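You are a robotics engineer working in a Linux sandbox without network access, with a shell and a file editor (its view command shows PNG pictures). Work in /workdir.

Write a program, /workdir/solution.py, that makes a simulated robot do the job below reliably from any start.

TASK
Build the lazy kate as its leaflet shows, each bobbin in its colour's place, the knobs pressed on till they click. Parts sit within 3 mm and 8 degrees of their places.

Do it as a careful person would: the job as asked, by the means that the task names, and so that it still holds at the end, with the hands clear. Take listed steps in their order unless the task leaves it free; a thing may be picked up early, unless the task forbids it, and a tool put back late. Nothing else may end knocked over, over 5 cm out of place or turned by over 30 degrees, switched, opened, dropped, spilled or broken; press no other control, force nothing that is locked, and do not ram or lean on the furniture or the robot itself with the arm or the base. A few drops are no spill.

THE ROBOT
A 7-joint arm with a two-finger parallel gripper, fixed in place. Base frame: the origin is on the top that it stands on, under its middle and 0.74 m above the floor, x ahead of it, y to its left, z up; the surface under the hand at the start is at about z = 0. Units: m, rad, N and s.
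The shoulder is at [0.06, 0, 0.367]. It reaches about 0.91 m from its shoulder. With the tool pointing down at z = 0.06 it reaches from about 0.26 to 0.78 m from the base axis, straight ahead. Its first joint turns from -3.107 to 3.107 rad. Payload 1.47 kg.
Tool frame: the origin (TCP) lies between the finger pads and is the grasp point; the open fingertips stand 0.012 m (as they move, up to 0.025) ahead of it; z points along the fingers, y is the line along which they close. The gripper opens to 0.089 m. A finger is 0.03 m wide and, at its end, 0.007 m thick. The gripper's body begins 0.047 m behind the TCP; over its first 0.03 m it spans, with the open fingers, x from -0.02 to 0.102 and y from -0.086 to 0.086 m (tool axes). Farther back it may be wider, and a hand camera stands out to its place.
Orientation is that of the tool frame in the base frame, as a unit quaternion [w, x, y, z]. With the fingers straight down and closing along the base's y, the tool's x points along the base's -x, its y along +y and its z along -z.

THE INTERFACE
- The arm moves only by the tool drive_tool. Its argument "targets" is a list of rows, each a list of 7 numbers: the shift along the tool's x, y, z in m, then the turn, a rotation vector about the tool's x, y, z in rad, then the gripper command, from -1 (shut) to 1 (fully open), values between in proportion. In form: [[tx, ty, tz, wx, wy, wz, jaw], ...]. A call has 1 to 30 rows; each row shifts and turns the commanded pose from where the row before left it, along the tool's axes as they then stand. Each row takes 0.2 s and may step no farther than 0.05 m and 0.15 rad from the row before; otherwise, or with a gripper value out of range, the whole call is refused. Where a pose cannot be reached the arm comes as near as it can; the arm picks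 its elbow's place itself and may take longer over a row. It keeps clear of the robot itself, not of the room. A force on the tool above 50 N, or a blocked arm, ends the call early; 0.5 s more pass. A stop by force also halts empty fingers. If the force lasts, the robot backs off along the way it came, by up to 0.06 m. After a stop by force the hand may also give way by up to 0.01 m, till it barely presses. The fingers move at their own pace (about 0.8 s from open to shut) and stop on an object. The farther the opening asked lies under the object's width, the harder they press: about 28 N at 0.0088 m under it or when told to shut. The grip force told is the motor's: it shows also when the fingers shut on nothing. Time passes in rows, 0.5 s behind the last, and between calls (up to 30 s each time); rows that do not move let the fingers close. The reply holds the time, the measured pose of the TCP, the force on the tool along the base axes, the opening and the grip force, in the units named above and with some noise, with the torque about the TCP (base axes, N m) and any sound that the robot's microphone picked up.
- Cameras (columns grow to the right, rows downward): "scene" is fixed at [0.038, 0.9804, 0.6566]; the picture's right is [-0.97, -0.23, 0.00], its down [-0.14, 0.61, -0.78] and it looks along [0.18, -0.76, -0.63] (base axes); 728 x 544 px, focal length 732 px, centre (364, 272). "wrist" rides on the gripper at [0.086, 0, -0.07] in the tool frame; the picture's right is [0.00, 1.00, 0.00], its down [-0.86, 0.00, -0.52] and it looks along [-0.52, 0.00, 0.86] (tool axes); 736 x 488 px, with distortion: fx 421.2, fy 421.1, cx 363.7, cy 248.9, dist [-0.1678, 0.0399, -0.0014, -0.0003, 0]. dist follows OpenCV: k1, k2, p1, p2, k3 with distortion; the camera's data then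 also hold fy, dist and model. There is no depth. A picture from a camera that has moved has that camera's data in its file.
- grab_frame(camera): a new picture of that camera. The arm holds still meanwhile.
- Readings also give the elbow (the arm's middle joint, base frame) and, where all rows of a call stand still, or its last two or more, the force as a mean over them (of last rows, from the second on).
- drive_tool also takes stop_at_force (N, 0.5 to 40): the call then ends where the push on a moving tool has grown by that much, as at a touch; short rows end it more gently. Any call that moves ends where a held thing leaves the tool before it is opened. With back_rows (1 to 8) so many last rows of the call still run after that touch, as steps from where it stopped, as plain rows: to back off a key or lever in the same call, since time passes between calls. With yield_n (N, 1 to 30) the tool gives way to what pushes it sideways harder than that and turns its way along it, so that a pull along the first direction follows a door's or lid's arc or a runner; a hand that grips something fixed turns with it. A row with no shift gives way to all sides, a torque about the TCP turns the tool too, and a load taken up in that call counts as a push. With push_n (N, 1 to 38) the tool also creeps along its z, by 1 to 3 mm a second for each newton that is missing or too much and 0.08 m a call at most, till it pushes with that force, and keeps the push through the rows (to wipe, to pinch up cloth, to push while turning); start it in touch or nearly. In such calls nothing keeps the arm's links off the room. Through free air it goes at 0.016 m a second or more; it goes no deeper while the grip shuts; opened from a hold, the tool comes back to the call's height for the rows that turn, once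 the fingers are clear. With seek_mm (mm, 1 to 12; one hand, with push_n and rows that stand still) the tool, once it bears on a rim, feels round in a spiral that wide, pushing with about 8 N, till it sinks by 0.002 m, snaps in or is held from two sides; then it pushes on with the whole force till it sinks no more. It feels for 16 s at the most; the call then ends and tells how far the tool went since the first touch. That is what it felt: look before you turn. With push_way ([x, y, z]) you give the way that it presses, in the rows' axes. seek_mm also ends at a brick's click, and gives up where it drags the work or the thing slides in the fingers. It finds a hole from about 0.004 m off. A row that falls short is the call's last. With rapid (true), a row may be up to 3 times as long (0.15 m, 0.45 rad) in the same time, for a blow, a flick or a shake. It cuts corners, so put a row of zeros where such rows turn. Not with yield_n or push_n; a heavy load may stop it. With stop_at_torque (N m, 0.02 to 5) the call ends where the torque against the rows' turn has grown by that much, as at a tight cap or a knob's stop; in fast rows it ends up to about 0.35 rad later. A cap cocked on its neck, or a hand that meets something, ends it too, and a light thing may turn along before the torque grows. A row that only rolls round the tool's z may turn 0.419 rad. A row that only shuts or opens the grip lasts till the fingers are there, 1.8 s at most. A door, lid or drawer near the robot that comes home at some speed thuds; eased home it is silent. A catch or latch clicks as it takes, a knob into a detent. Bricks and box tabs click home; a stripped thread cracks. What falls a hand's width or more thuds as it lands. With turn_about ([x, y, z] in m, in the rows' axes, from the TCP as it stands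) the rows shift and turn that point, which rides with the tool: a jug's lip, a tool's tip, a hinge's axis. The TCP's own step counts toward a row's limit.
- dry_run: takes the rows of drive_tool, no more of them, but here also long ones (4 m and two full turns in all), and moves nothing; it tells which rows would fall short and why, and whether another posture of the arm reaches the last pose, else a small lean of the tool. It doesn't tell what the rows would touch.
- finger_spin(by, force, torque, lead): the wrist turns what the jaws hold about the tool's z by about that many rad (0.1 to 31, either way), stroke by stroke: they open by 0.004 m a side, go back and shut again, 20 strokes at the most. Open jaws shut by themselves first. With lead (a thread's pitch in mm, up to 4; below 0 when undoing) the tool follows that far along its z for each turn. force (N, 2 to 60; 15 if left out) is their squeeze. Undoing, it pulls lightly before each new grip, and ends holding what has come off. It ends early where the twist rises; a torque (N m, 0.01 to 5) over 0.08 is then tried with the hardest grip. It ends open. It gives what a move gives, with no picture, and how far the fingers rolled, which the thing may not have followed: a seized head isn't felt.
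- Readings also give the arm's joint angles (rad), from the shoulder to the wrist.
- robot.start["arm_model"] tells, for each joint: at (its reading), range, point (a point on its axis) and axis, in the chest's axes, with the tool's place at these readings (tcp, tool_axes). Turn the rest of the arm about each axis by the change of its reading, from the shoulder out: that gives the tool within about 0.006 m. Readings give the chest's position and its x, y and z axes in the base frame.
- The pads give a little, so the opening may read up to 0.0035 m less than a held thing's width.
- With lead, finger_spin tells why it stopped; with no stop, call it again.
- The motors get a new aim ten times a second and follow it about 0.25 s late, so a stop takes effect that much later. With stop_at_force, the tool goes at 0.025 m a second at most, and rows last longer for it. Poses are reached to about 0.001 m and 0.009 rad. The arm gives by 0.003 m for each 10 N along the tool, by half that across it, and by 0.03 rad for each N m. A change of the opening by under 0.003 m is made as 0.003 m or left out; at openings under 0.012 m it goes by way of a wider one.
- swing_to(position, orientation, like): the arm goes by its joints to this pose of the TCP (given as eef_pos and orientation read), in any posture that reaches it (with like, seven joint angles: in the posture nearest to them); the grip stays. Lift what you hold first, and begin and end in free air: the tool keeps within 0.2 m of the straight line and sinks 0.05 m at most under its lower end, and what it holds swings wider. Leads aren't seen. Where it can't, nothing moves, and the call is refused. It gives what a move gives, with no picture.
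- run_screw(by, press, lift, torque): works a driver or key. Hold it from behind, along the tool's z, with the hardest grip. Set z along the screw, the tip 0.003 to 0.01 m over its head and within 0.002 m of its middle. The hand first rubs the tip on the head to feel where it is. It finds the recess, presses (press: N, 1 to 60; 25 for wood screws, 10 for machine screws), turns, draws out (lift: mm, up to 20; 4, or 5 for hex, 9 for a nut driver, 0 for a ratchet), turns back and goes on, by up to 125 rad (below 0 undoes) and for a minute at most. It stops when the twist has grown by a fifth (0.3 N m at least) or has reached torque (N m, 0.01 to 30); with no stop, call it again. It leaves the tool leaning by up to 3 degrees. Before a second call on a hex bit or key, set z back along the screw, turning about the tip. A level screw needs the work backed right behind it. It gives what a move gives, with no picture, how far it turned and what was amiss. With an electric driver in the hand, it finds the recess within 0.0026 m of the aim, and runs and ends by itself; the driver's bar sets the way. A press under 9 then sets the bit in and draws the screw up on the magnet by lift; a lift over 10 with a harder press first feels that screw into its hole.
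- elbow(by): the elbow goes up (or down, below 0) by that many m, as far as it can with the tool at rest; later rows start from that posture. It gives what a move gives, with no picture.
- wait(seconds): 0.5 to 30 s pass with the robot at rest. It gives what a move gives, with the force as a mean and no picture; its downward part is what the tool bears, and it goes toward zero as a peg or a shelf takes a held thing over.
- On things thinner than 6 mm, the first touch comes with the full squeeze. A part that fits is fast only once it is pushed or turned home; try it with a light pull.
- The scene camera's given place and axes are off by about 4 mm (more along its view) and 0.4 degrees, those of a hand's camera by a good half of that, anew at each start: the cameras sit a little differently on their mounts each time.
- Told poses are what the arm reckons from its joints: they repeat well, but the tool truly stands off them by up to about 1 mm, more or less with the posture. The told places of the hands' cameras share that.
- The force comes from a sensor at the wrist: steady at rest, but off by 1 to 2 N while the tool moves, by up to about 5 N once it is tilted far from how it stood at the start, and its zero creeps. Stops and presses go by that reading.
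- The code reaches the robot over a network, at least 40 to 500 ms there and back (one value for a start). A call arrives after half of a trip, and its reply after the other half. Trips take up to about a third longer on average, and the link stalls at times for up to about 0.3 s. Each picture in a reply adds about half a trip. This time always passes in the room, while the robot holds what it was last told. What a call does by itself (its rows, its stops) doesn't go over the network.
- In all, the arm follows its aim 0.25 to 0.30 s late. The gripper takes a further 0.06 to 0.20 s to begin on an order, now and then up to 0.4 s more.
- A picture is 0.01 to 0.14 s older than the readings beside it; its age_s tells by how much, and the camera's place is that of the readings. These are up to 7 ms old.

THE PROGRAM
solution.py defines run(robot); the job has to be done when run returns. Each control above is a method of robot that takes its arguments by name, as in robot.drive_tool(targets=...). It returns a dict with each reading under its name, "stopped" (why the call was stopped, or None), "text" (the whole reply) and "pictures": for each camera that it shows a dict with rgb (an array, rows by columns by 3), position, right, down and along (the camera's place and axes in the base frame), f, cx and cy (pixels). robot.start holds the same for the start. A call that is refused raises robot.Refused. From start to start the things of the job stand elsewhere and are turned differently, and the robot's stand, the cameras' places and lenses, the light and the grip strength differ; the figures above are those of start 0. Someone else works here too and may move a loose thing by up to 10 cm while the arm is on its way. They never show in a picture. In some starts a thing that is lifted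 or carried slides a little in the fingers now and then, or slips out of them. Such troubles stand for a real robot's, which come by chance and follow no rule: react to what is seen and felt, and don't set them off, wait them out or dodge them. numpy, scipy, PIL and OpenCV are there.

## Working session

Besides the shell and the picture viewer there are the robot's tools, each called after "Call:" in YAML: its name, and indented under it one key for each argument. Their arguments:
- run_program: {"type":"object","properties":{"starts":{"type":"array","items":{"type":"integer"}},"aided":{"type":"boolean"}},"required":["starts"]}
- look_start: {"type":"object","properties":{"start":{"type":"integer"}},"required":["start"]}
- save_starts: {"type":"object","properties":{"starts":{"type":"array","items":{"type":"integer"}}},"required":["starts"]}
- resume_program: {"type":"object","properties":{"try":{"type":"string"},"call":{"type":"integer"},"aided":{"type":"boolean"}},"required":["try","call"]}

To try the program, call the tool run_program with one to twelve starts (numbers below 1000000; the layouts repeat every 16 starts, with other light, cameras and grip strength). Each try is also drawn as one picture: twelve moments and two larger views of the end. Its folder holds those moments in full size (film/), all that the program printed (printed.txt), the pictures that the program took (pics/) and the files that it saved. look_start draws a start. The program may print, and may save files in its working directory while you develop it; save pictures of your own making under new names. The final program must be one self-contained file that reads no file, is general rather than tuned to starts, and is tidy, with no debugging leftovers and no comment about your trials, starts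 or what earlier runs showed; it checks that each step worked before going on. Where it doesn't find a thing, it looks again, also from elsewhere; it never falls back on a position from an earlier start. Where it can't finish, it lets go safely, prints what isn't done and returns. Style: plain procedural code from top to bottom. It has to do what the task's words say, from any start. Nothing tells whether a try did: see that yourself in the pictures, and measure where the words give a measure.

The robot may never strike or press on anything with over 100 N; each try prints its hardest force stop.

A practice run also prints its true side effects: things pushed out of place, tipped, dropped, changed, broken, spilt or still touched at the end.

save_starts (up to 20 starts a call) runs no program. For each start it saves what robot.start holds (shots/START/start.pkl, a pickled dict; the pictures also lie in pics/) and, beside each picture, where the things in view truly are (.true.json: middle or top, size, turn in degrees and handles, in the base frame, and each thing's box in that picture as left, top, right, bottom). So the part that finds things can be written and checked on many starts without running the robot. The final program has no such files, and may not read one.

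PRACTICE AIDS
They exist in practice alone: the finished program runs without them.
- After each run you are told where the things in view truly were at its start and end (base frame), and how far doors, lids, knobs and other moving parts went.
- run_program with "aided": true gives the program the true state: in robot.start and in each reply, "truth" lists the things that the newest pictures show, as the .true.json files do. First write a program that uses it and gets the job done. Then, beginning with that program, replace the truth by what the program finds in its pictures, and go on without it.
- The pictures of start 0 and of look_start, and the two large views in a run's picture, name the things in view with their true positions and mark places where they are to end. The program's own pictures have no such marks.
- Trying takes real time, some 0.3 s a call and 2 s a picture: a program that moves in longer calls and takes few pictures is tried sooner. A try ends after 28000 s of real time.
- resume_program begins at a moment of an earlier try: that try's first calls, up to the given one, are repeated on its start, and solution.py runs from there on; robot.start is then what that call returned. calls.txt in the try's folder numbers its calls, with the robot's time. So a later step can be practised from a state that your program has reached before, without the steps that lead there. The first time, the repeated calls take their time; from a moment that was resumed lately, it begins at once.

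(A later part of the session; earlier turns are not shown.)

```bash
cd /workdir; ls runs/021_start65; grep -v "settle" runs/021_start65/log.txt | cut -c1-260 | sed -n 20,140p
```

```text
calls.txt
film
film.png
log.txt
pics
printed.txt
shots.pkl
solution.py
[52 142s]    rack [366.48, -210.47, 6.0] 91.32
[52 142s]    rod [368.09, -280.45, 10.0] 91.32
[52 142s]    rod [366.48, -210.47, 10.0] 91.32
[52 142s]    rod [364.87, -140.48, 10.0] 91.32
[52 142s]    disc [285.13, -140.33, 6.0] 0.00
[52 142s]    disc [286.78, -212.32, 6.0] 0.00
[52 142s]    disc [311.22, -277.62, 6.0] 0.00
[52 142s]    knob [224.27, -202.56, 6.0] 0.00
[52 142s]    knob [200.7, -265.13, 6.0] 0.00
[52 142s]    knob [210.12, -148.84, 6.0] 0.00
[52 142s] STEP ('rod', 0)
[52 142s] plan 0.00
[55 147s] locate rod 0.78 [-0.12, 0.15, 0.0]
[65 162s] hold 0.75 [-1.2  1.   0. ] -0.3 0.69 [-2.9  1.   3.6] -0.8
[65 162s] locate base 0.95 [0.47, 0.17, 0.0]
[66 165s]   aim [0.0, 0.0, 0.0]
[69 172s] probe True [0.43, 0.5, -18.22]
[70 173s] down [0.43, 0.84, -0.02]
[73 176s] locate rod 0.80 [-0.11, -0.02, 0.89]
[73 176s] STEP ('rod', 1)
[73 176s] plan 0.01
[75 179s] locate rod 0.72 [0.48, 0.13, 0.0]
[82 191s] SLIPPER ('rod', 1) [368.0, -94.84, 57.61]
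[83 193s] TROUBLE a rod slipped out of the fingers
[91 209s] locate base 0.95 [-0.38, -0.11, 0.0]
[97 220s] locate tray 0.95 [-0.47, 0.49, 0.0]
[104 236s] locate tray 0.97 [-0.11, 0.27, 0.0]
[104 236s] locate bobbin 0.80 [-0.01, -0.33, 0.0]
[104 236s] locate bobbin 0.83 [-0.0, -0.15, 0.0]
[104 236s] locate bobbin 0.75 [-0.05, -0.19, 0.0]
[104 236s] locate disc 0.92 [0.17, -0.0, 0.0]
[104 236s] locate disc 0.91 [0.14, -0.08, 0.0]
[104 236s] locate disc 0.89 [0.22, -0.23, 0.0]
[104 236s] locate knob 0.86 [0.33, -0.16, 0.0]
[104 236s] locate knob 0.90 [0.1, -0.14, 0.0]
[104 236s] locate knob 0.86 [0.47, -0.32, 0.0]
[104 236s] locate rod 0.71 [0.37, 0.1, 0.0]
[104 236s] locate rod 0.07 [8.44, 11.24, 0.0]
[110 247s] locate rod 0.08 [6.85, 12.28, 0.0]
[110 247s] locate guide 0.66 [0.18, -0.1, 0.0]
[110 247s] STEP ('rod', 1)
[110 247s] HUNT rod [0.36, -0.03, 0.06] [([0.366, 0.014, 0.007], 93) ([0.365, -0.209, 0.087], 0) ([0.295, 0.193, 0.089], 0)]
[122 297s] stray rod 0.65 [366.74, 13.2, 6.6] [0.67/93 0.67/93 0.67/93 0.64/92 0.64/92 0.64/92]
[122 297s] plan 0.01
[125 332s] locate rod 0.75 [-0.15, 0.06, 0.0]
[136 348s] hold 0.72 [-1.   0.   0.1] -0.4 0.75 [-2.2 -0.   2.2] -1.5
[136 348s] locate base 0.96 [0.08, 0.09, 0.0]
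[137 350s]   aim [0.0, 0.0, 0.0]
[140 355s] probe False [0.97, -0.2, -0.01]
[141 356s]   aim [-0.25, 0.0, 0.0]
[144 361s] probe True [0.47, -0.0, -18.21]
[145 362s] down [0.38, 0.18, -0.21]
[148 366s] locate rod 0.74 [0.08, -0.37, 0.62]
[148 366s] STEP ('rod', 2)
[148 366s] plan inf
[148 366s] stage 16.54
[152 390s] locate rod 0.72 [-0.81, -0.3, 0.0]
[167 413s] locate rod 0.70 [0.85, -0.19, 0.0]
[167 413s] plan 9.53
[170 420s] locate rod 0.57 [-1.73, -1.01, 0.0]
[179 432s]   ! drive_tool {'heard': 'thud', 'stopped in row 13': 'the force on the tool passed its limit at 71 N (the readings are from after the stop); the commanded pose is now the measured one'}
[179 436s] TROUBLE the arm did not get to where it was sent
[187 451s] locate base 0.92 [0.08, -0.21, 0.0]
[194 463s] locate tray 0.94 [0.12, -0.15, 0.0]
[201 480s] locate tray 0.97 [0.12, 0.04, 0.0]
[201 480s] locate bobbin 0.79 [0.05, 0.06, 0.0]
[201 480s] locate bobbin 0.78 [0.02, 0.01, 0.0]
[201 480s] locate bobbin 0.73 [-0.1, 0.15, 0.0]
[201 480s] locate disc 0.89 [-0.1, 0.05, 0.0]
[201 480s] locate disc 0.58 [0.14, -0.03, 0.0]
[207 490s] locate disc 0.65 [-0.33, 0.03, 0.0]
[207 490s] locate disc 0.83 [-0.05, -0.03, 0.0]
[207 490s] locate knob 0.88 [-0.11, 0.07, 0.0]
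[207 490s] locate knob 0.89 [0.13, -0.01, 0.0]
[207 490s] locate knob 0.86 [0.05, -0.22, 0.0]
[207 490s] locate guide 0.67 [-0.04, 0.12, 0.0]
[207 490s] STEP ('rod', 2)
[209 494s]   ! drive_tool {'stopped in row 3': 'the force on the tool passed its limit at 87 N (the readings are from after the stop); the commanded pose is now the measured one'}
[209 495s] TROUBLE a rod slipped out of the fingers
[217 512s] locate base 0.95 [-0.17, 0.1, 0.0]
[223 522s] locate tray 0.95 [0.19, -0.1, 0.0]
[230 537s] locate tray 0.97 [-0.0, 0.12, 0.0]
[230 537s] locate bobbin 0.78 [-0.3, 0.03, 0.0]
[230 537s] locate bobbin 0.83 [0.07, 0.03, 0.0]
[230 537s] locate bobbin 0.75 [-0.07, -0.1, 0.0]
[230 537s] locate disc 0.92 [0.15, -0.09, 0.0]
[230 537s] locate disc 0.91 [0.36, -0.1, 0.0]
[230 537s] locate disc 0.91 [-0.02, -0.06, 0.0]
[230 537s] locate knob 0.87 [0.06, -0.03, 0.0]
[230 537s] locate knob 0.91 [-0.03, -0.06, 0.0]
[230 537s] locate knob 0.87 [-0.05, 0.19, 0.0]
[230 537s] locate rod -0.00 [-12.01, 12.02, 0.0]
[238 551s] locate rod 0.02 [-3.0, -4.0, 0.0]
[238 551s] locate guide 0.66 [0.02, 0.15, 0.0]
[238 551s] STEP ('rod', 2)
[238 551s] HUNT rod [0.27, 0.04, 0.09] [([0.108, 0.034, 0.007], 93) ([0.297, 0.099, 0.089], 0) ([0.295, 0.193, 0.089], 0)]
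[251 601s] stray rod 0.46 [107.29, 33.08, 6.6] [0.57/93 0.57/93 0.54/93 0.53/93 0.30/87 0.30/87]
[251 601s] plan inf
[251 601s] stage inf
[251 601s] TROUBLE the fingers cannot get at a rod
[259 648s] locate base 0.93 [-0.08, 0.06, 0.0]
[265 658s] locate tray 0.95 [-0.11, 0.19, 0.0]
[272 674s] locate tray 0.97 [-0.09, 0.03, 0.0]
[272 674s] locate bobbin 0.79 [0.28, -0.11, 0.0]
[272 674s] locate bobbin 0.83 [-0.01, -0.08, 0.0]
[272 674s] locate bobbin 0.73 [0.26, -0.15, 0.0]
[272 674s] locate disc 0.91 [-0.01, 0.05, 0.0]
[272 674s] locate disc 0.91 [0.03, 0.0, 0.0]
[272 674s] locate disc 0.92 [-0.0, -0.03, 0.0]
[272 674s] locate knob 0.86 [0.08, 0.0, 0.0]
[272 674s] locate knob 0.91 [0.01, -0.01, 0.0]
[272 674s] locate knob 0.87 [-0.01, -0.07, 0.0]
[272 674s] locate rod 0.42 [0.76, -2.31, 0.0]
[279 684s] locate rod 0.61 [-0.29, 0.22, 0.0]
[279 684s] locate guide 0.65 [0.06, 0.05, 0.0]
[279 684s] STEP ('rod', 2)
[279 684s] plan inf
[279 684s] stage inf
[279 684s] TROUBLE the fingers cannot get at a rod
[287 720s] locate base 0.95 [0.1, -0.06, 0.0]
[293 731s] locate tray 0.95 [0.03, -0.04, 0.0]
```

```bash
cd /workdir; sed -n 1,20p runs/021_start65/log.txt | cut -c1-200; sed -n 145,212p runs/021_start65/calls.txt | cut -c1-220; ls runs/021_start65/pics | sed -n 1,200p | tr '\n' ' '
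```

```text
[28 53s] candidates bobbin [0.81 0.80 0.76 0.17 0.17 0.15 0.16]
[28 53s] candidates disc [0.35 0.25 0.23 0.22]
[28 53s] candidates knob [0.33 0.28 0.26 0.25 0.21 0.20]
[28 53s] refused [-0.54, -1.05, 0.29, 2.89, -0.25, 1.06, 1.22] [1.25, 0.22, -0.25, 1.95, 0.07, 0.98, 1.08]
[29 82s] refused [-0.54, -1.05, 0.29, 2.89, -0.25, 1.06, 1.22] [-0.09, -0.52, 0.2, 2.63, -0.27, 0.89, 1.25]
[29 82s] refused [-0.41, -0.86, 0.26, 2.81, -0.26, 0.98, 1.23] [-0.09, -0.52, 0.2, 2.63, -0.27, 0.89, 1.25]
[40 105s] candidates bobbin []
[40 105s] candidates disc [0.92 0.93 0.87 0.18 0.26 0.27 0.27 0.25]
[40 105s] candidates knob [0.88 0.88 0.87]
[52 142s] mount [-0.05, -0.82, -0.4, -0.11, 6.71, 0.15]
[52 142s]    base [279.35, 97.09, 0.0] -89.43
[52 142s]    leaflet [447.22, 76.75, 0.0] -92.83
[52 142s]    tray [275.62, 445.68, 0.0] 87.10
[52 142s]    holder [353.68, 504.06, 6.0] 87.17
[52 142s]    guide [353.68, 504.06, 10.0] 87.17
[52 142s]    bobbin [176.09, 377.64, 6.0] 0.00
[52 142s]    bobbin [285.37, 517.45, 6.0] 0.00
[52 142s]    bobbin [355.94, 384.47, 6.0] 0.00
[52 142s]    tray [286.68, -212.3, 0.0] 91.31
[52 142s]    rack [366.48, -210.47, 6.0] 91.32
145 362.3 s drive_tool
146 363.9 s drive_tool
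147 365.8 s drive_tool
148 365.9 s grab_frame
149 386.4 s swing_to
150 388.5 s swing_to
151 389.5 s drive_tool
152 389.6 s grab_frame
153 390.6 s drive_tool
154 392.6 s drive_tool
155 393.7 s drive_tool
156 395.3 s drive_tool
157 396.7 s drive_tool
158 398.1 s drive_tool
159 400.5 s swing_to
160 401.9 s swing_to
161 403.7 s swing_to
162 405.2 s swing_to
163 407.3 s drive_tool
164 409.9 s drive_tool
165 411.4 s drive_tool
166 412.6 s drive_tool
167 412.7 s grab_frame
168 418.4 s swing_to
169 419.8 s swing_to
170 419.9 s grab_frame
171 421.4 s drive_tool
172 423.6 s drive_tool
173 424.6 s drive_tool
174 425.6 s drive_tool
175 427.4 s drive_tool
176 428.9 s drive_tool
177 430.7 s swing_to
178 432.5 s swing_to
179 435.6 s drive_tool
180 437.2 s drive_tool
181 438.6 s swing_to
182 440.6 s swing_to
183 440.8 s grab_frame
184 445.9 s drive_tool
185 446.0 s grab_frame
186 451.2 s drive_tool
187 451.3 s grab_frame
188 454.2 s swing_to
189 456.0 s drive_tool
190 456.1 s grab_frame
191 459.5 s drive_tool
192 459.6 s grab_frame
193 463.1 s drive_tool
194 463.2 s grab_frame
195 466.1 s swing_to
196 468.4 s swing_to
197 468.5 s grab_frame
198 474.4 s drive_tool
199 474.5 s grab_frame
200 479.7 s drive_tool
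201 479.8 s grab_frame
202 482.5 s swing_to
203 482.6 s grab_frame
204 486.2 s drive_tool
205 486.3 s grab_frame
206 489.8 s drive_tool
207 489.9 s grab_frame
208 493.9 s swing_to
209 495.1 s drive_tool
210 496.7 s drive_tool
211 498.9 s swing_to
212 501.6 s swing_to
000_scene.json 000_scene.png 000_wrist.json 000_wrist.png 004_wrist.json 004_wrist.png 007_wrist.json 007_wrist.png 010_wrist.json 010_wrist.png 012_wrist.json 012_wrist.png 015_wrist.json 015_wrist.png 017_wrist.json 017_wrist.png 020_wrist.json 020_wrist.png 022_wrist.json 022_wrist.png 025_wrist.json 025_wrist.png 027_wrist.json 027_wrist.png 030_wrist.json 030_wrist.png 032_wrist.json 032_wrist.png 035_wrist.json 035_wrist.png 044_wrist.json 044_wrist.png 046_wrist.json 046_wrist.png 049_wrist.json 049_wrist.png 052_wrist.json 052_wrist.png 054_wrist.json 054_wrist.png 058_wrist.json 058_wrist.png 060_wrist.json 060_wrist.png 062_wrist.json 062_wrist.png 065_wrist.json 065_wrist.png 067_wrist.json 067_wrist.png 070_wrist.json 070_wrist.png 073_wrist.json 073_wrist.png 082_wrist.json 082_wrist.png 085_wrist.json 085_wrist.png 094_wrist.json 094_wrist.png 096_wrist.json 096_wrist.png 110_wrist.json 110_wrist.png 112_wrist.json 112_wrist.png 115_wrist.json 115_wrist.png 117_wrist.json 117_wrist.png 119_wrist.json 119_wrist.png 121_wrist.json 121_wrist.png 125_wrist.json 125_wrist.png 127_wrist.json 127_wrist.png 130_wrist.json 130_wrist.png 132_wrist.json 132_wrist.png 134_wrist.json 134_wrist.png 136_wrist.json 136_wrist.png 139_wrist.json 139_wrist.png 141_wrist.json 141_wrist.png 143_wrist.json 143_wrist.png 146_wrist.json 146_wrist.png 148_wrist.json 148_wrist.png 150_wrist.json 150_wrist.png 154_wrist.json 154_wrist.png 163_wrist.json 163_wrist.png 166_wrist.json 166_wrist.png 178_wrist.json 178_wrist.png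 184_wrist.json 184_wrist.png 200_wrist.json 200_wrist.png 203_wrist.json 203_wrist.png 217_wrist.json 217_wrist.png 219_wrist.json 219_wrist.png 221_wrist.json 221_wrist.png 225_wrist.json 225_wrist.png 227_wrist.json 227_wrist.png 229_wrist.json 229_wrist.png 232_wrist.json 232_wrist.png 234_wrist.json 234_wrist.png 237_wrist.json 237_wrist.png 239_wrist.json 239_wrist.png 241_wrist.json 241_wrist.png 243_wrist.json 243_wrist.png 249_wrist.json 249_wrist.png 252_wrist.json 252_wrist.png 254_wrist.json 254_wrist.png 256_wrist.json 256_wrist.png 258_wrist.json 258_wrist.png 260_wrist.json 260_wrist.png 263_wrist.json 263_wrist.png 265_wrist.json 265_wrist.png 268_wrist.json 268_wrist.png 272_wrist.json 272_wrist.png 274_wrist.json 274_wrist.png 276_wrist.json 276_wrist.png 279_wrist.json 279_wrist.png 281_wrist.json 281_wrist.png 283_wrist.json 283_wrist.png 286_wrist.json 286_wrist.png 288_wrist.json 288_wrist.png 290_wrist.json 290_wrist.png 295_wrist.json 295_wrist.png 297_wrist.json 297_wrist.png 299_wrist.json 299_wrist.png 301_wrist.json 301_wrist.png 303_wrist.json 303_wrist.png 305_wrist.json 305_wrist.png 308_wrist.json 308_wrist.png 311_wrist.json 311_wrist.png 313_wrist.json 313_wrist.png 316_wrist.json 316_wrist.png 318_wrist.json 318_wrist.png 320_wrist.json 320_wrist.png 325_wrist.json 325_wrist.png 327_wrist.json 327_wrist.png 
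```

View /workdir/runs/021_start65/film.png

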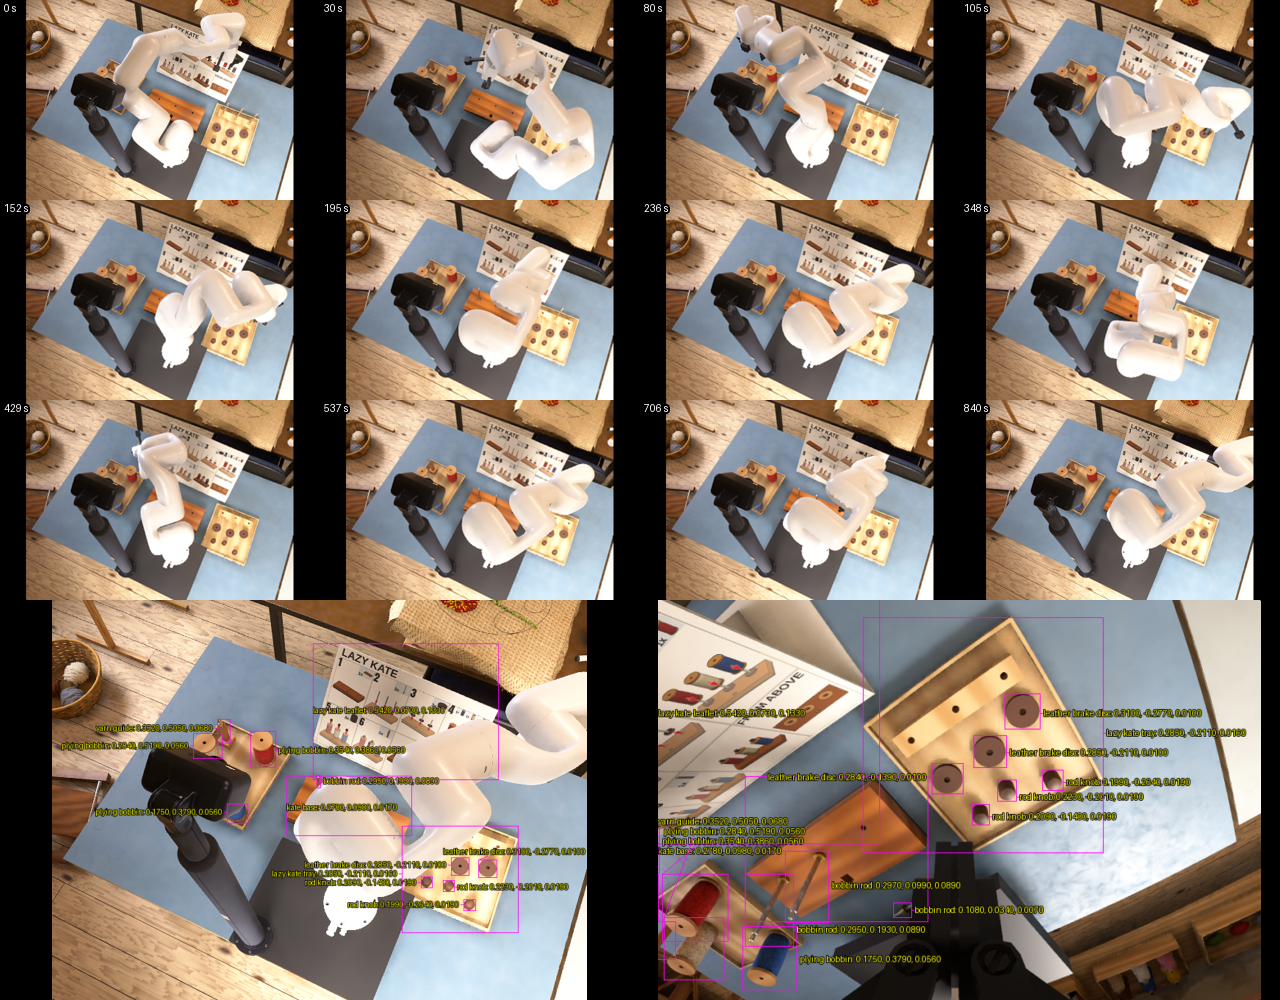

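```bash
cd /workdir; cat dev/off.py; cat dev/t10.py; cat dev/t26.py; cat dev/ed.py; cat dev/mkres.py; cat dev/stats.py
```

```text
import sys,json,pickle,glob,time; sys.path.insert(0,'/workdir/dev')
from core import *
import core
def init(s=0):
    st=pickle.load(open(f'/workdir/shots/{s%16}/start.pkl','rb'))
    arm.model={k:np.array(v) for k,v in st['arm_model'].items()}; arm.chest=np.array(st['chest position'])
    arm.mount=np.zeros(6); arm.camera_places=[]; arm.middles=[]; arm.held=None; world.last_seen={}; arm.clicked=False; arm.tare=np.zeros(3); arm.jaw=1.; note(st); arm.aim=arm.pose; world.things=[]
    arm.model.update(tool=arm.pose,point=arm.model['point']+arm.chest)
    c=st['pictures']['wrist']; make_shot(c,arm.pose,arm.opening); arm.on=arm.camera_places[0]
    return st
def load(path,opening=0.089):
    j=json.load(open(path.replace('.png','.json'))); j['rgb']=cv2.imread(path)[:,:,::-1].copy()
    u,_,vt=np.linalg.svd(np.array([j['right'],j['down'],j['along']],float).T)
    s=make_shot(j,frame(j['position'],u@vt)@inv(arm.on),opening); s['rgb']=j['rgb']; s['name']=path; return s
def draw(shot,items,scale=1,crop=None,others=()):
    im=np.clip(shot['image'],0,255).astype(np.uint8)[:,:,::-1].copy()
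    im=cv2.resize(im,None,fx=scale,fy=scale,interpolation=cv2.INTER_CUBIC); allp=[]
    cs,_=cv2.findContours(cv2.resize(shot['clear'],None,fx=scale,fy=scale,interpolation=0),cv2.RETR_LIST,cv2.CHAIN_APPROX_NONE); cv2.drawContours(im,cs,-1,(255,0,255),1)
    for kind,pose in items:
        p,n=outline(kind,pose,shot,others); uv=(project(shot,p)+0.5)*scale-0.5; allp.append(uv)
        for u in uv: cv2.circle(im,(int(u[0]*16),int(u[1]*16)),16,(0,255,0),-1,cv2.LINE_AA,4)
    if crop:
        a=np.vstack(allp); c=np.clip((a.min(0)+a.max(0))/2,crop/2,np.array(im.shape[1::-1])-crop/2).astype(int); im=im[c[1]-crop//2:c[1]+crop//2,c[0]-crop//2:c[0]+crop//2]
    return im
def tile(ims,cols,path='/workdir/dev/a.png'):
    H=max(i.shape[0] for i in ims); W=max(i.shape[1] for i in ims); ims=[cv2.copyMakeBorder(i,0,H-i.shape[0],0,W-i.shape[1],0) for i in ims]
    while len(ims)%cols: ims.append(ims[0]*0)
    cv2.imwrite(path,np.vstack([np.hstack(ims[i:i+cols]) for i in range(0,len(ims),cols)]))
def show(p): return f"{np.round(p[:3,3]*1000,2)} yaw {yaw_of(p)/DEG:.1f} lean {np.round(p[:2,2]/DEG,2)}"
RUNS={int(d.split('start')[1])%16:d for d in glob.glob('/workdir/runs/00[78]_start*')}
def truth(s):
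    T={}
    for f in glob.glob(f'/workdir/shots/{s%16}/pics/*.true.json'):
        for t in json.load(open(f))['things']:
            n=t['name'].split()[-1]; T[(n,tuple(t['centre']))]=dict(kind=n,pose=standing(*t['centre'][:2],t['foot_top_z'][0],t['yaw']*DEG))
    return list(T.values())
def survey_set(s):
    init(s); d=RUNS[s]; p=pickle.load(open(d+'/survey.pkl','rb')); arm.mount=p['mount']
    return p['base'],[load(f) for f in sorted(glob.glob(d+'/pics/*_wrist.png'))[1:]]
def true_world(s):
    base,sh=survey_set(s); T=truth(s); world.barred=[]
    world.things=[t for t in T if t['kind'] in HEIGHT]; world.base=add_thing('base',base)
    rods=all_of('rod'); P=np.array([r['pose'][:2,3] for r in rods]); yaw=yaw_of(rods[0]['pose'])
    add_thing('rack',standing(*P.mean(0),0.006,yaw)); add_thing('tray',standing(*P.mean(0),0,yaw)@frame([0,-.08,0]))
    g=all_of('guide')[0]['pose']; add_thing('holder',shifted(g,-Z*.004)); add_thing('tray',shifted(g,-Z*.01)@frame([.062,-.075,0]))
    lf=[t for t in T if t['kind']=='leaflet']
    add_thing('leaflet',lf[0]['pose']@frame([0,-0.0965,0]) if lf else base@frame([0,.175,0]))

def run_shots(d):
    S=pickle.load(open(f'/workdir/runs/{d}/shots.pkl','rb')); F=sorted(glob.glob(f'/workdir/runs/{d}/pics/*_wrist.png'),key=lambda f:int(f.split('/')[-1].split('_')[0]))[-len(S):]
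    for s,f in zip(S,F): s['file']=f
    return S
def get(s):
    arm.mount=s['mount']; arm.camera_places=[]; arm.held=None
    j=json.load(open(s['file'].replace('.png','.json'))); j['rgb']=cv2.imread(s['file'])[:,:,::-1].copy()
    return make_shot(j,s['pose'],s['opening'])
def held_sets(runs,kind=None):
    for d in runs:
        S=run_shots(d)
        for i,s in enumerate(S):
            if s['held'] and not S[i-1]['held'] and i+1<len(S) and S[i+1]['held'] and kind in (None,s['held']):
                yield d,s,[dict(x,told=inv(x['tool'])@x['told'],load=[]) for x in (get(s),get(S[i+1]))]
from off import *
core.log=lambda *a:None
for s in map(int,sys.argv[1:]):
    true_world(s); world.built={}; out=[]; t=time.process_time()
    for step in STEPS:
        kind=step[0]; c=loose(kind)
        if not c: out.append(kind+':absent'); continue
        part=min(c,key=lambda p:plan_direct(p,step)[0]); cost,hold,gap,goal=plan_direct(part,step)
        if hold is None: out.append(f'{kind}:NONE')
        elif cost>2.8 or kind=='guide':
            tool=part['pose']@inv(hold); c2,g2,short=plan_placing(part,hold,goal,SHORT[kind]); t2=g2@inv(hold)
            out.append(f"{kind[0]}:{cost:.1f}(t{np.degrees(np.arctan2(-hold[0,2],-hold[2,2])):.0f},tip{(carry(inv(hold),[0,0,fingertip(WIDTH[kind])]))[2]*1000:.0f},tw{to_polar(tool)[3]/DEG:.0f},{to_polar(t2)[3]/DEG:.0f},g{gap*1000:.0f}"+(f",ring{abs(hold[1,0]):.0f},s{short*1000:.0f})" if kind=='guide' else ')'))
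        part['pose']=seat_of(step); world.built[step]=part
    print(s,f'{time.process_time()-t:.0f}s',' '.join(out),flush=True)
from off import *
core.log=lambda *a:print(*a)
init(0)
d=sys.argv[1]; S=run_shots(d); ims=[]
for c in map(int,sys.argv[2:]):
    i=[k for k,s in enumerate(S) if s['call']==c][0]; s=S[i]; sh=get(s)
    items=[(s['held'],sh['tool']@S[min(i+1,len(S)-1)]['hold'])] if s['held'] else [(t['kind'],t['pose']) for t in s['things'] if t['kind']=='guide']
    ims.append(draw(sh,items))
tile(ims,2)
def sub(path, old, new, count=1):
    path='/workdir/'+path
    s=open(path).read()
    assert old in s, (path, old)
    open(path,'w').write(s.replace(old,new,count))
def between(path, a, b, new):
    path='/workdir/'+path
    s=open(path).read(); i=s.index(a); j=s.index(b,i) if b else len(s)
    open(path,'w').write(s[:i]+new+s[j:])
"""usage: mkres.py run call exp  -> builds solution.py that restores the state of the last shot at or before call and runs dev/exp.py's experiment(robot)"""
import sys,pickle,base64,subprocess,numpy as np
sys.path.insert(0,'/workdir/dev')
run,call,exp=sys.argv[1],int(sys.argv[2]),sys.argv[3]
S=pickle.load(open(f'/workdir/runs/{run}/shots.pkl','rb'))
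i=max(k for k,s in enumerate(S) if s['call']<=call); s=dict(S[i]); s.pop('truth')
if s['held'] and i+1<len(S): s['hold']=S[i+1]['hold'] if not S[i+1]['held'] else s['hold']
st=pickle.load(open('/workdir/shots/0/start.pkl','rb')); st={k:v for k,v in st.items() if k!='pictures'}
subprocess.run(['python3','/workdir/dev/build.py','debug'])
blob=base64.b64encode(pickle.dumps((s,st))).decode()
open('/workdir/solution.py','a').write(f'''
import base64 as _b
def restore(robot):
    s, st = _pickle.loads(_b.b64decode("{blob}"))
    now = robot.start
    class R:
        start = st; Refused = robot.Refused
        def __getattr__(self, n): return getattr(robot, n)
    begin(R()); _CALLS[0] = {call}
    note(now); arm.aim = arm.pose; arm.mount = s['mount']; world.things = s['things']; world.base = all_of('base')[0]; world.surveyed = True
    world.colours = [np.array(c, float) for c in ((170, 40, 40), (200, 190, 160), (40, 60, 130))]
    for step in STEPS:
        for p in all_of(step[0]):
            if norm((p['pose'] - seat_of(step))[:3, 3]) < 0.004: world.built[step] = p; world.done.add(step)
    order_jaws(arm.opening)
    if s['held']:
        arm.held = loose(s['held'])[0] if len(loose(s['held'])) == 1 else min(loose(s['held']), key=lambda p: plan_direct(p, [q for q in STEPS if q not in world.done][0])[0])
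        arm.hold = arm.taken = s['hold']; arm.jaw = -1.0
'''+open(f'/workdir/dev/{exp}.py').read()+'''
def run(robot):
    try: restore(robot); experiment()
    except Exception:
        import traceback; log('CRASH', traceback.format_exc()[-900:])
''')
import sys,glob,re,collections
runs=[d for p in sys.argv[1:] for d in sorted(glob.glob(f'/workdir/runs/{p}*'))]
for d in runs:
    cur=None; n=collections.OrderedDict(); extra=[]
    for l in open(d+'/log.txt'):
        m=re.search(r"STEP \('(\w+)', (\d)\)",l)
        if m: cur=m.group(1)[0]+m.group(2); n.setdefault(cur,0)
        if ' probe ' in l: n[cur]+=1
        if 'TROUBLE' in l: extra.append(f"{cur}:"+l.split('TROUBLE')[1].strip()[:38])
        if 'leant' in l or 'CRASH' in l or 'thud' in l: extra.append(f"{cur}:!"+l.split('] ',1)[1].strip()[:70])
    print(d.split('/')[-1], ' '.join(f'{k}={v}' for k,v in n.items() if v!=1), '|', '; '.join(extra)[:400])
```

```bash
cd /workdir; grep -v "settle" runs/021_start67/log.txt | grep -v "locate \(bobbin\|disc\|tray\)" | cut -c1-230 | sed -n 8,260p
```

```text
[32 91s] refused [-0.93, -1.22, -0.26, 2.92, 0.22, 1.26, -1.26] [-0.59, -0.56, -0.05, 2.67, 0.03, 0.62, -0.13]
[32 91s] refused [-0.84, -1.37, -0.2, 2.98, 0.14, 1.2, -0.84] [-0.59, -0.56, -0.05, 2.67, 0.03, 0.62, -0.13]
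[33 93s] refused [-1.07, -0.95, -0.25, 2.79, 0.32, 1.38, -1.8] [-0.57, -0.57, -0.18, 2.67, 0.17, 0.65, -0.6]
[33 93s] refused [-0.96, -1.15, -0.27, 2.89, 0.25, 1.28, -1.4] [-0.57, -0.57, -0.18, 2.67, 0.17, 0.65, -0.6]
[33 93s] refused [-0.9, -1.28, -0.24, 2.94, 0.2, 1.24, -1.13] [-0.57, -0.57, -0.18, 2.67, 0.17, 0.65, -0.6]
[33 93s] refused [-0.84, -1.37, -0.2, 2.98, 0.14, 1.2, -0.84] [-0.57, -0.57, -0.18, 2.67, 0.17, 0.65, -0.6]
[33 93s] refused [-0.8, -1.41, -0.17, 3.0, 0.12, 1.19, -0.7] [-0.57, -0.57, -0.18, 2.67, 0.17, 0.65, -0.6]
[34 97s] refused [-1.07, -0.95, -0.25, 2.79, 0.32, 1.38, -1.8] [-0.36, -1.56, -0.59, 2.96, -0.39, 1.28, -0.48]
[34 97s] refused [-1.0, -1.09, -0.27, 2.86, 0.28, 1.31, -1.54] [-0.36, -1.56, -0.59, 2.96, -0.39, 1.28, -0.48]
[34 97s] refused [-0.93, -1.22, -0.26, 2.92, 0.22, 1.26, -1.26] [-0.36, -1.56, -0.59, 2.96, -0.39, 1.28, -0.48]
[34 97s] refused [-0.9, -1.28, -0.24, 2.94, 0.2, 1.24, -1.13] [-0.36, -1.56, -0.59, 2.96, -0.39, 1.28, -0.48]
[35 100s] refused [-1.07, -0.95, -0.25, 2.79, 0.32, 1.38, -1.8] [-0.28, -1.54, -0.75, 2.88, -0.43, 1.36, -0.73]
[35 100s] refused [-1.03, -1.02, -0.26, 2.83, 0.3, 1.34, -1.67] [-0.28, -1.54, -0.75, 2.88, -0.43, 1.36, -0.73]
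[35 100s] refused [-1.0, -1.09, -0.27, 2.86, 0.28, 1.31, -1.54] [-0.28, -1.54, -0.75, 2.88, -0.43, 1.36, -0.73]
[43 118s] candidates bobbin []
[43 118s] candidates disc [0.93 0.89 0.91 0.31 0.29 0.26 0.27 0.26]
[43 118s] candidates knob [0.88 0.79 0.74]
[55 154s] mount [0.85, -0.72, 1.75, -2.12, -7.43, 8.03]
[55 154s]    base [278.2, 197.78, 0.0] -91.88
[55 154s]    leaflet [452.15, 206.37, 0.0] -90.06
[55 154s]    tray [293.49, 519.48, 0.0] 92.08
[55 154s]    holder [365.83, 583.7, 6.0] 92.21
[55 154s]    guide [365.83, 583.7, 10.0] 92.21
[55 154s]    bobbin [259.43, 480.87, 6.0] 0.00
[55 154s]    bobbin [260.53, 599.95, 6.0] 0.00
[55 154s]    bobbin [361.02, 450.28, 6.0] 0.00
[55 154s]    tray [281.32, -113.56, 0.0] 76.27
[55 154s]    rack [358.9, -131.46, 6.0] 76.34
[55 154s]    rod [342.37, -199.48, 10.0] 76.34
[55 154s]    rod [358.9, -131.46, 10.0] 76.34
[55 154s]    rod [375.43, -63.44, 10.0] 76.34
[55 154s]    disc [257.56, -159.74, 6.0] 0.00
[55 154s]    disc [298.49, -42.15, 6.0] 0.00
[55 154s]    disc [180.14, -147.58, 6.0] 0.00
[55 154s]    knob [234.1, -68.83, 6.0] 0.00
[55 154s]    knob [181.45, -90.28, 6.0] 0.00
[55 154s]    knob [188.3, -223.07, 0.0] 0.00
[55 154s] STEP ('rod', 0)
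[55 154s] plan 0.01
[59 161s] locate rod 0.76 [1.01, 1.19, 0.0]
[70 179s] hold 0.78 [-1.5  0.7  0.2] -0.3 0.76 [-2.7  0.6  2.5] -1.0
[70 179s] locate base 0.93 [-1.08, -0.65, 0.0]
[71 182s]   aim [0.0, 0.0, 0.0]
[74 189s] probe True [-0.57, 0.95, -18.48]
[75 190s] down [0.43, 2.04, -0.49]
[78 194s] locate rod 0.78 [0.06, -0.02, -0.71]
[78 194s] STEP ('rod', 1)
[78 194s] plan 0.00
[80 197s] locate rod 0.74 [1.14, 1.13, 0.0]
[90 213s] hold 0.79 [-1.7  0.4  0.2] -0.2 0.75 [-3.8  0.3  4.6] -0.8
[90 213s] locate base 0.94 [1.36, -0.15, 0.0]
[91 216s]   aim [0.0, 0.0, 0.0]
[94 222s] probe False [-0.23, 0.95, -1.43]
[95 223s]   aim [0.0, -0.25, 0.0]
[98 227s] probe False [-0.31, 1.38, -1.63]
[99 228s]   aim [0.0, -0.25, 0.0]
[102 232s] probe False [-0.22, -0.26, -0.33]
[103 233s]   aim [0.75, 0.0, 0.0]
[106 237s] probe False [0.88, 0.44, -0.43]
[112 244s] hold 0.77 [-4.2  0.6  0.1] -0.2 0.79 [-5.8  0.5  2.5] -2.1
[112 244s] locate base 0.95 [-0.18, 0.36, 0.0]
[113 247s]   aim [0.0, 0.0, 0.0]
[116 252s] probe False [-0.33, -0.47, -0.42]
[117 253s]   aim [0.25, 0.25, 0.0]
[120 258s] probe False [1.21, 0.43, -0.63]
[121 258s]   aim [0.0, 0.5, 0.0]
[124 262s] probe False [1.04, 1.32, -0.74]
[125 264s]   aim [0.0, 0.5, 0.0]
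[127 266s] probe False [-0.19, 0.63, -0.53]
[128 267s]   aim [0.5, -0.5, 0.0]
[130 270s] probe False [0.73, -0.62, -0.73]
[131 271s]   aim [-1.0, 0.25, 0.0]
[133 274s] probe False [-1.09, 0.43, -0.93]
[134 275s]   aim [0.25, 0.25, 0.0]
[136 278s] probe False [0.31, 0.23, -1.03]
[137 279s]   aim [-0.25, -1.25, 0.0]
[140 283s] probe False [-0.59, -1.47, -1.13]
[141 284s]   aim [-1.25, -0.5, 0.0]
[144 288s] probe False [-0.99, -0.47, -1.23]
[145 289s]   aim [-0.25, 1.5, 0.0]
[148 293s] probe False [-0.19, 1.93, -0.83]
[154 300s] hold 0.34 [-4.4  0.8  0. ] -0.0 0.72 [-11.9   0.5   0.2] -2.0
[154 300s] locate base 0.95 [0.2, 0.59, 0.0]
[155 303s]   aim [0.0, 0.0, 0.0]
[158 309s] probe False [-0.03, -0.6, -1.47]
[159 310s]   aim [0.0, 0.5, 0.0]
[161 313s] probe False [-0.37, 0.51, -2.05]
[162 314s]   aim [0.75, 0.25, 0.0]
[165 318s] probe False [0.94, 0.75, -2.96]
[166 319s]   aim [0.0, 0.0, 0.0]
[169 322s] probe False [-0.36, -0.9, 0.61]
[170 324s]   aim [0.0, 0.25, 0.0]
[173 327s] probe False [0.68, 0.12, 0.49]
[174 328s]   aim [-0.25, 0.25, 0.0]
[177 332s] probe False [0.25, 0.33, 0.4]
[178 333s]   aim [-0.75, 0.25, 0.0]
[181 337s] probe False [-0.15, 0.23, 0.2]
[182 338s]   aim [-1.0, 0.25, 0.0]
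[185 342s] probe False [-0.66, -0.3, 0.41]
[186 343s]   aim [0.75, -1.0, 0.0]
[189 347s] probe False [0.94, -0.7, 0.21]
[190 348s]   aim [-0.75, 1.0, 0.0]
[193 352s] probe False [-1.46, 1.9, -0.39]
[194 353s]   aim [-0.75, 1.0, 0.0]
[197 357s] probe False [-0.45, 1.33, -0.4]
[198 358s]   aim [-1.25, 0.5, 0.0]
[201 362s] probe False [-1.05, 0.93, -0.7]
[202 363s]   aim [0.75, 1.25, 0.0]
[205 367s] probe False [0.68, 2.42, -0.61]
[206 368s]   aim [1.0, 1.0, 0.0]
[209 372s] probe False [1.28, 1.42, -1.01]
[211 374s] TROUBLE a rod did not go in
[219 391s] locate base 0.95 [-0.4, -0.62, 0.0]
[233 418s] locate knob 0.75 [-1.33, -1.61, 0.0]
[233 418s] locate knob 0.75 [-0.12, -0.81, 0.0]
[233 418s] locate knob 0.81 [-0.17, 1.15, 0.0]
[233 418s] locate rod 0.63 [-0.28, -0.86, 0.0]
[233 418s] locate guide 0.56 [0.14, -0.61, 0.0]
[233 418s] STEP ('rod', 1)
[237 425s] hold 0.19 [-0.8  1.1 -0.1] -0.1 0.77 [-25.8   0.4  -1.4] -12.2
[237 425s] locate base 0.95 [0.4, -0.27, 0.0]
[238 428s]   aim [0.0, 0.0, 0.0]
[241 434s] probe False [-0.0, 1.32, -3.79]
[242 435s]   aim [0.0, 0.0, 0.0]
[245 439s] probe False [0.07, 0.6, 0.2]
[246 440s]   aim [0.0, -0.5, 0.0]
[249 444s] probe False [-0.53, -0.9, 0.4]
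[250 445s]   aim [0.5, -0.25, 0.0]
[252 448s] probe False [0.57, 0.1, 0.4]
[258 454s] hold 0.19 [-1.5  1.3 -0. ] -0.0 0.78 [-29.5   0.4  -2.9] -14.5
[258 454s] locate base 0.94 [-0.22, 1.05, 0.0]
[259 457s]   aim [0.0, 0.0, 0.0]
[262 464s] probe True [0.23, 0.13, -16.7]
[263 466s] down [-0.19, 0.67, -2.2]
[266 470s] locate rod 0.73 [0.06, -0.24, 0.63]
[266 470s] STEP ('rod', 2)
[266 470s] plan 0.01
[268 473s] locate rod 0.75 [1.4, 0.85, 0.0]
[276 488s] SLIPPER ('rod', 2) [361.6, -61.56, 61.3]
[277 491s] TROUBLE a rod slipped out of the fingers
[285 508s] locate base 0.93 [-0.15, -0.75, 0.0]
[298 536s] locate knob 0.79 [1.37, 0.39, 0.0]
[298 536s] locate knob 0.75 [0.04, -0.2, 0.0]
[298 536s] locate knob 0.83 [-0.6, 0.04, 0.0]
[298 536s] locate rod 0.07 [9.2, 10.26, 0.0]
[304 548s] locate rod 0.12 [4.58, -12.81, 0.0]
[304 548s] locate guide 0.56 [0.27, 0.05, 0.0]
[304 548s] STEP ('rod', 2)
[304 548s] HUNT rod [0.35, 0.0, 0.06] [([0.295, 0.199, 0.089], 0) ([0.297, 0.294, 0.089], 0) ([0.301, 0.014, 0.028], 76)]
[334 729s] stray rod 0.44 [183.86, -415.36, 6.6] [0.41/93 0.40/90 0.39/91 0.36/93 0.35/93 0.30/90]
[340 766s] stray rod 0.41 [140.76, -413.35, 2.52] [0.44/93 0.38/94 0.34/93 0.33/93 0.28/86]
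[346 806s] stray rod 0.41 [219.86, -415.84, 6.6] [0.40/93 0.28/93 0.26/93]
[352 844s] stray rod 0.40 [270.13, -416.26, 6.6] [0.35/93 0.33/93 0.23/93]
[370 970s] stray rod 0.36 [692.3, -16.21, 6.6] [0.23/93 0.22/93 0.21/88 0.19/93 0.13/92]
[376 1010s] stray rod 0.35 [676.54, -43.73, 6.6] [0.26/93 0.25/105 0.24/107 0.22/75 0.21/93 0.15/73]
[396 1136s] stray rod 0.40 [677.99, -277.7, 6.6] [0.27/104 0.27/93 0.26/76 0.26/93 0.23/93 0.22/103]
[402 1173s] stray rod 0.37 [411.77, -416.79, 6.6] [0.36/93 0.32/93 0.30/93]
[409 1218s] refused [2.51, -0.14, 0.0, 2.64, -0.0, 0.64, -1.16] [1.89, -0.37, 0.09, 2.4, 0.04, 1.1, -0.83]
[409 1218s] refused [2.32, -0.26, 0.0, 2.57, -0.0, 0.82, -1.03] [1.89, -0.37, 0.09, 2.4, 0.04, 1.1, -0.83]
[409 1218s] refused [2.19, -0.31, 0.0, 2.51, -0.0, 0.94, -0.94] [1.89, -0.37, 0.09, 2.4, 0.04, 1.1, -0.83]
[409 1218s] refused [2.12, -0.33, 0.0, 2.48, -0.0, 1.0, -0.89] [1.89, -0.37, 0.09, 2.4, 0.04, 1.1, -0.83]
[410 1250s] refused [2.51, -0.14, 0.0, 2.64, -0.0, 0.64, -1.16] [2.0, -0.35, 0.05, 2.44, 0.02, 1.05, -0.86]
[410 1250s] refused [2.32, -0.26, 0.0, 2.57, -0.0, 0.82, -1.03] [2.0, -0.35, 0.05, 2.44, 0.02, 1.05, -0.86]
[410 1250s] refused [2.19, -0.31, 0.0, 2.51, -0.0, 0.94, -0.94] [2.0, -0.35, 0.05, 2.44, 0.02, 1.05, -0.86]
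[410 1250s] refused [2.12, -0.33, 0.0, 2.48, -0.0, 1.0, -0.89] [2.0, -0.35, 0.05, 2.44, 0.02, 1.05, -0.86]
[411 1250s]   ! drive_tool {'out of reach, approached as far as the arm can': "row 2 (row 2: the arm would meet the robot's body; short by 0.018 m and 0.07 rad)"}
[412 1254s] refused [2.46, -0.1, 0.0, 2.6, -0.0, 0.64, 0.0] [3.01, -0.47, -0.8, 2.47, -0.39, 1.04, -0.59]
[412 1254s] refused [2.35, -0.19, 0.0, 2.57, -0.0, 0.76, -0.3] [3.01, -0.47, -0.8, 2.47, -0.39, 1.04, -0.59]
[412 1254s] refused [2.28, -0.24, 0.0, 2.55, -0.0, 0.83, -0.5] [3.01, -0.47, -0.8, 2.47, -0.39, 1.04, -0.59]
[412 1254s] refused [2.21, -0.28, 0.0, 2.52, -0.0, 0.91, -0.71] [3.01, -0.47, -0.8, 2.47, -0.39, 1.04, -0.59]
[412 1254s] refused [2.18, -0.3, 0.0, 2.51, -0.01, 0.94, -0.81] [3.01, -0.47, -0.8, 2.47, -0.39, 1.04, -0.59]
[413 1254s]   ! drive_tool {'out of reach, approached as far as the arm can': "row 1 (row 1: the arm would meet the robot's body; short by 0.017 m and 0.07 rad)"}
[414 1256s] refused [2.4, -0.14, 0.0, 2.64, -0.0, 0.64, 1.17] [3.01, -0.47, -0.8, 2.48, -0.39, 1.04, -0.59]
[414 1256s] refused [2.31, -0.22, 0.0, 2.6, -0.0, 0.77, 0.4] [3.01, -0.47, -0.8, 2.48, -0.39, 1.04, -0.59]
[414 1256s] refused [2.25, -0.26, 0.0, 2.56, -0.0, 0.84, -0.04] [3.01, -0.47, -0.8, 2.48, -0.39, 1.04, -0.59]
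[414 1256s] refused [2.21, -0.29, 0.0, 2.54, -0.0, 0.9, -0.36] [3.01, -0.47, -0.8, 2.48, -0.39, 1.04, -0.59]
[414 1256s] refused [2.19, -0.3, 0.0, 2.52, -0.0, 0.93, -0.58] [3.01, -0.47, -0.8, 2.48, -0.39, 1.04, -0.59]
[414 1256s] refused [2.17, -0.31, 0.0, 2.51, -0.0, 0.95, -0.69] [3.01, -0.47, -0.8, 2.48, -0.39, 1.04, -0.59]
[414 1256s] refused [2.16, -0.32, 0.0, 2.5, -0.01, 0.96, -0.8] [3.01, -0.47, -0.8, 2.48, -0.39, 1.04, -0.59]
[415 1256s]   ! drive_tool {'out of reach, approached as far as the arm can': "row 1 (row 1: the arm would meet the robot's body; short by 0.007 m and 0.105 rad)"}
[416 1260s] stray rod 0.38 [-207.4, 218.94, 31.39] [0.40/93 0.35/92 0.33/93 0.33/93 -0.08/88]
[431 1349s] stray rod 0.42 [227.15, -417.91, 6.6] [0.37/90 0.33/90 0.28/93 0.26/93 0.25/93]
[437 1386s] stray rod 0.42 [133.27, -416.7, 5.83] [0.40/93 0.34/93 0.32/93]
[443 1424s] stray rod 0.41 [174.84, -416.71, 6.6] [0.41/93 0.39/93 0.39/93 0.38/89 0.38/92 0.38/89]
[465 1557s] stray rod 0.43 [415.55, -419.38, 6.6] [0.31/93 0.29/93 0.18/93]
[471 1597s] stray rod 0.43 [145.07, -419.14, 6.6] [0.37/93 0.34/93 0.29/93]
[477 1637s] stray rod 0.39 [116.4, -417.24, 3.98] [0.44/93 0.43/91 0.39/93 0.35/93 0.33/89]
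[483 1678s] stray rod 0.38 [298.46, -421.21, 6.6] [0.41/93 0.34/93 0.32/93]
[508 1818s] stray rod 0.43 [101.32, -419.09, 2.09] [0.45/93 0.40/92 0.35/93 0.35/92 0.34/93 0.32/88]
[508 1818s] plan 8.47
[511 1852s] locate rod 0.43 [-3.75, 0.45, 0.0]
[517 1862s] TROUBLE the fingers missed a rod
[526 1883s] locate base 0.92 [-0.14, 0.18, 0.0]
[539 1912s] locate knob 0.81 [-0.24, 0.18, 0.0]
[539 1912s] locate knob 0.73 [0.07, 0.3, 0.0]
[539 1912s] locate knob 0.79 [0.11, -0.21, 0.0]
[539 1912s] locate rod 0.00 [-12.0, -12.0, 0.0]
[545 1925s] locate rod 0.41 [-10.92, -1.16, 0.0]
[545 1925s] locate guide 0.59 [-0.11, 0.3, 0.0]
[545 1925s] STEP ('rod', 2)
[545 1925s] HUNT rod [-0.03, -0.42, 0.01] [([0.295, 0.199, 0.089], 0) ([0.297, 0.294, 0.089], 0) ([0.301, 0.014, 0.028], 76)]
[557 1979s] stray rod 0.42 [191.81, -420.13, 6.6] [0.40/93 0.40/90 0.39/93 0.38/86 0.37/93 0.35/92]
[563 2018s] stray rod 0.41 [150.79, -418.5, 6.6] [0.41/92 0.40/93 0.38/93 0.37/92 0.35/93 0.32/88]
[569 2057s] stray rod 0.39 [16.09, -417.2, 6.6] [0.42/89 0.40/93 0.39/93 0.38/93 0.36/91 0.36/88]
[581 2139s] stray rod 0.48 [165.7, -417.92, 6.6] [0.40/93 0.39/93 0.39/93 0.34/93 0.31/87]
[587 2178s] stray rod 0.47 [129.0, -415.97, 6.6] [0.41/93 0.40/93 0.39/89 0.38/93 0.29/91]
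[599 2259s] stray rod 0.46 [-15.69, -418.97, 6.6] [0.43/93 0.42/89 0.41/86 0.38/93 0.34/93 0.27/91]
[605 2299s] stray rod 0.42 [44.2, -419.84, 6.6] [0.44/93 0.41/91 0.41/92 0.39/93 0.39/93 0.36/90]
[611 2338s] stray rod 0.42 [106.05, -421.27, 6.6] [0.49/93 0.46/93 0.44/93 0.43/93 0.41/94 0.41/93]
[611 2338s] plan inf
[611 2338s] stage 10.58
[613 2372s] locate rod 0.11 [1.3, 7.82, 0.0]
[613 2372s] TROUBLE a rod is not where it was
[621 2393s] locate base 0.92 [-0.08, -0.44, 0.0]
[634 2419s] locate knob 0.81 [0.23, -0.17, 0.0]
[634 2419s] locate knob 0.73 [-0.08, -0.04, 0.0]
[634 2419s] locate knob 0.78 [0.01, 0.03, 0.0]
[634 2419s] locate rod 0.34 [0.06, 5.34, 0.0]
[640 2432s] locate rod 0.39 [11.86, 0.98, 0.0]
[640 2432s] locate guide 0.56 [0.09, -0.52, 0.0]
[640 2432s] STEP ('rod', 2)
[640 2432s] HUNT rod [0.25, -0.42, 0.01] [([0.295, 0.199, 0.089], 0) ([0.297, 0.294, 0.089], 0) ([0.301, 0.014, 0.028], 76)]
[652 2487s] stray rod 0.44 [400.76, -418.27, 6.6] [0.36/90 0.34/93 0.32/90 0.31/93 0.22/93]
[658 2527s] stray rod 0.43 [41.08, -415.51, 6.6] [0.49/93 0.49/93 0.44/93 0.44/93 0.41/93 0.37/91]
[658 2527s] plan 8.42
[660 2562s] locate rod 0.42 [12.66, 0.72, 0.0]
[666 2572s] TROUBLE the fingers missed a rod
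[675 2594s] locate base 0.92 [0.23, 0.32, 0.0]
[688 2620s] locate knob 0.80 [-1.43, -0.24, 0.0]
[688 2620s] locate knob 0.72 [-0.52, -0.02, 0.0]
[688 2620s] locate knob 0.77 [0.15, -0.13, 0.0]
[694 2634s] locate rod 0.35 [-9.24, 1.13, 0.0]
[694 2634s] locate guide 0.58 [-0.46, 0.83, 0.0]
[694 2634s] STEP ('rod', 2)
[694 2634s] HUNT rod [-0.06, -0.42, 0.01] [([0.295, 0.199, 0.089], 0) ([0.297, 0.294, 0.089], 0) ([0.301, 0.014, 0.028], 76)]
[706 2687s] stray rod 0.38 [98.67, -418.65, 6.6] [0.44/93 0.42/93 0.40/91 0.40/93 0.35/87 0.32/93]
[712 2727s] stray rod 0.37 [-131.11, -333.31, 0.2] [0.31/86 0.27/93 0.26/93 0.24/96 0.22/93 0.22/94]
[724 2808s] stray rod 0.45 [-15.86, -419.57, 6.6] [0.43/93 0.43/93 0.42/87 0.41/88 0.41/88 0.39/93]
[730 2848s] stray rod 0.42 [42.35, -421.76, 6.6] [0.41/93 0.40/92 0.39/90 0.38/93 0.37/93 0.35/89]
[736 2887s] stray rod 0.40 [104.77, -421.31, 6.6] [0.49/92 0.44/93 0.42/93 0.42/93 0.40/94 0.40/93]
[736 2887s] plan inf
[736 2887s] stage inf
[743 2930s] locate rod -0.01 [-8.97, -13.4, 0.0]
[749 2942s] locate rod 0.03 [-4.0, -12.54, 0.0]
[749 2942s] HUNT rod [0.26, -0.39, 0.01] [([0.295, 0.199, 0.089], 0) ([0.297, 0.294, 0.089], 0) ([0.301, 0.014, 0.028], 76)]
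[761 2996s] stray rod 0.48 [73.17, -414.35, 2.22] [0.37/93 0.36/86 0.36/93 0.35/91 0.35/91 0.34/93]
[767 3035s] stray rod 0.47 [44.91, -415.26, 6.6] [0.39/93 0.38/91 0.35/93 0.33/89 0.27/93]
[773 3075s] stray rod 0.41 [424.67, -420.8, 6.6] [0.33/93 0.29/93 0.28/93]
[787 3160s] stray rod 0.43 [416.42, -419.27, 6.6] [0.33/93 0.29/93 0.28/93]
[793 3200s] stray rod 0.43 [143.2, -418.78, 6.6] [0.39/93 0.35/93 0.33/95 0.30/85 0.22/93]
[799 3241s] stray rod 0.40 [298.5, -419.29, 6.6] [0.34/93 0.34/93 0.33/93 0.32/91 0.31/89]
[805 3282s] stray rod 0.37 [112.95, -419.34, 7.93] [0.44/93 0.38/93 0.30/93]
[817 3364s] stray rod 0.41 [139.77, -413.92, 0.51] [0.37/93 0.36/93 0.35/93 0.34/87 0.32/93]
```

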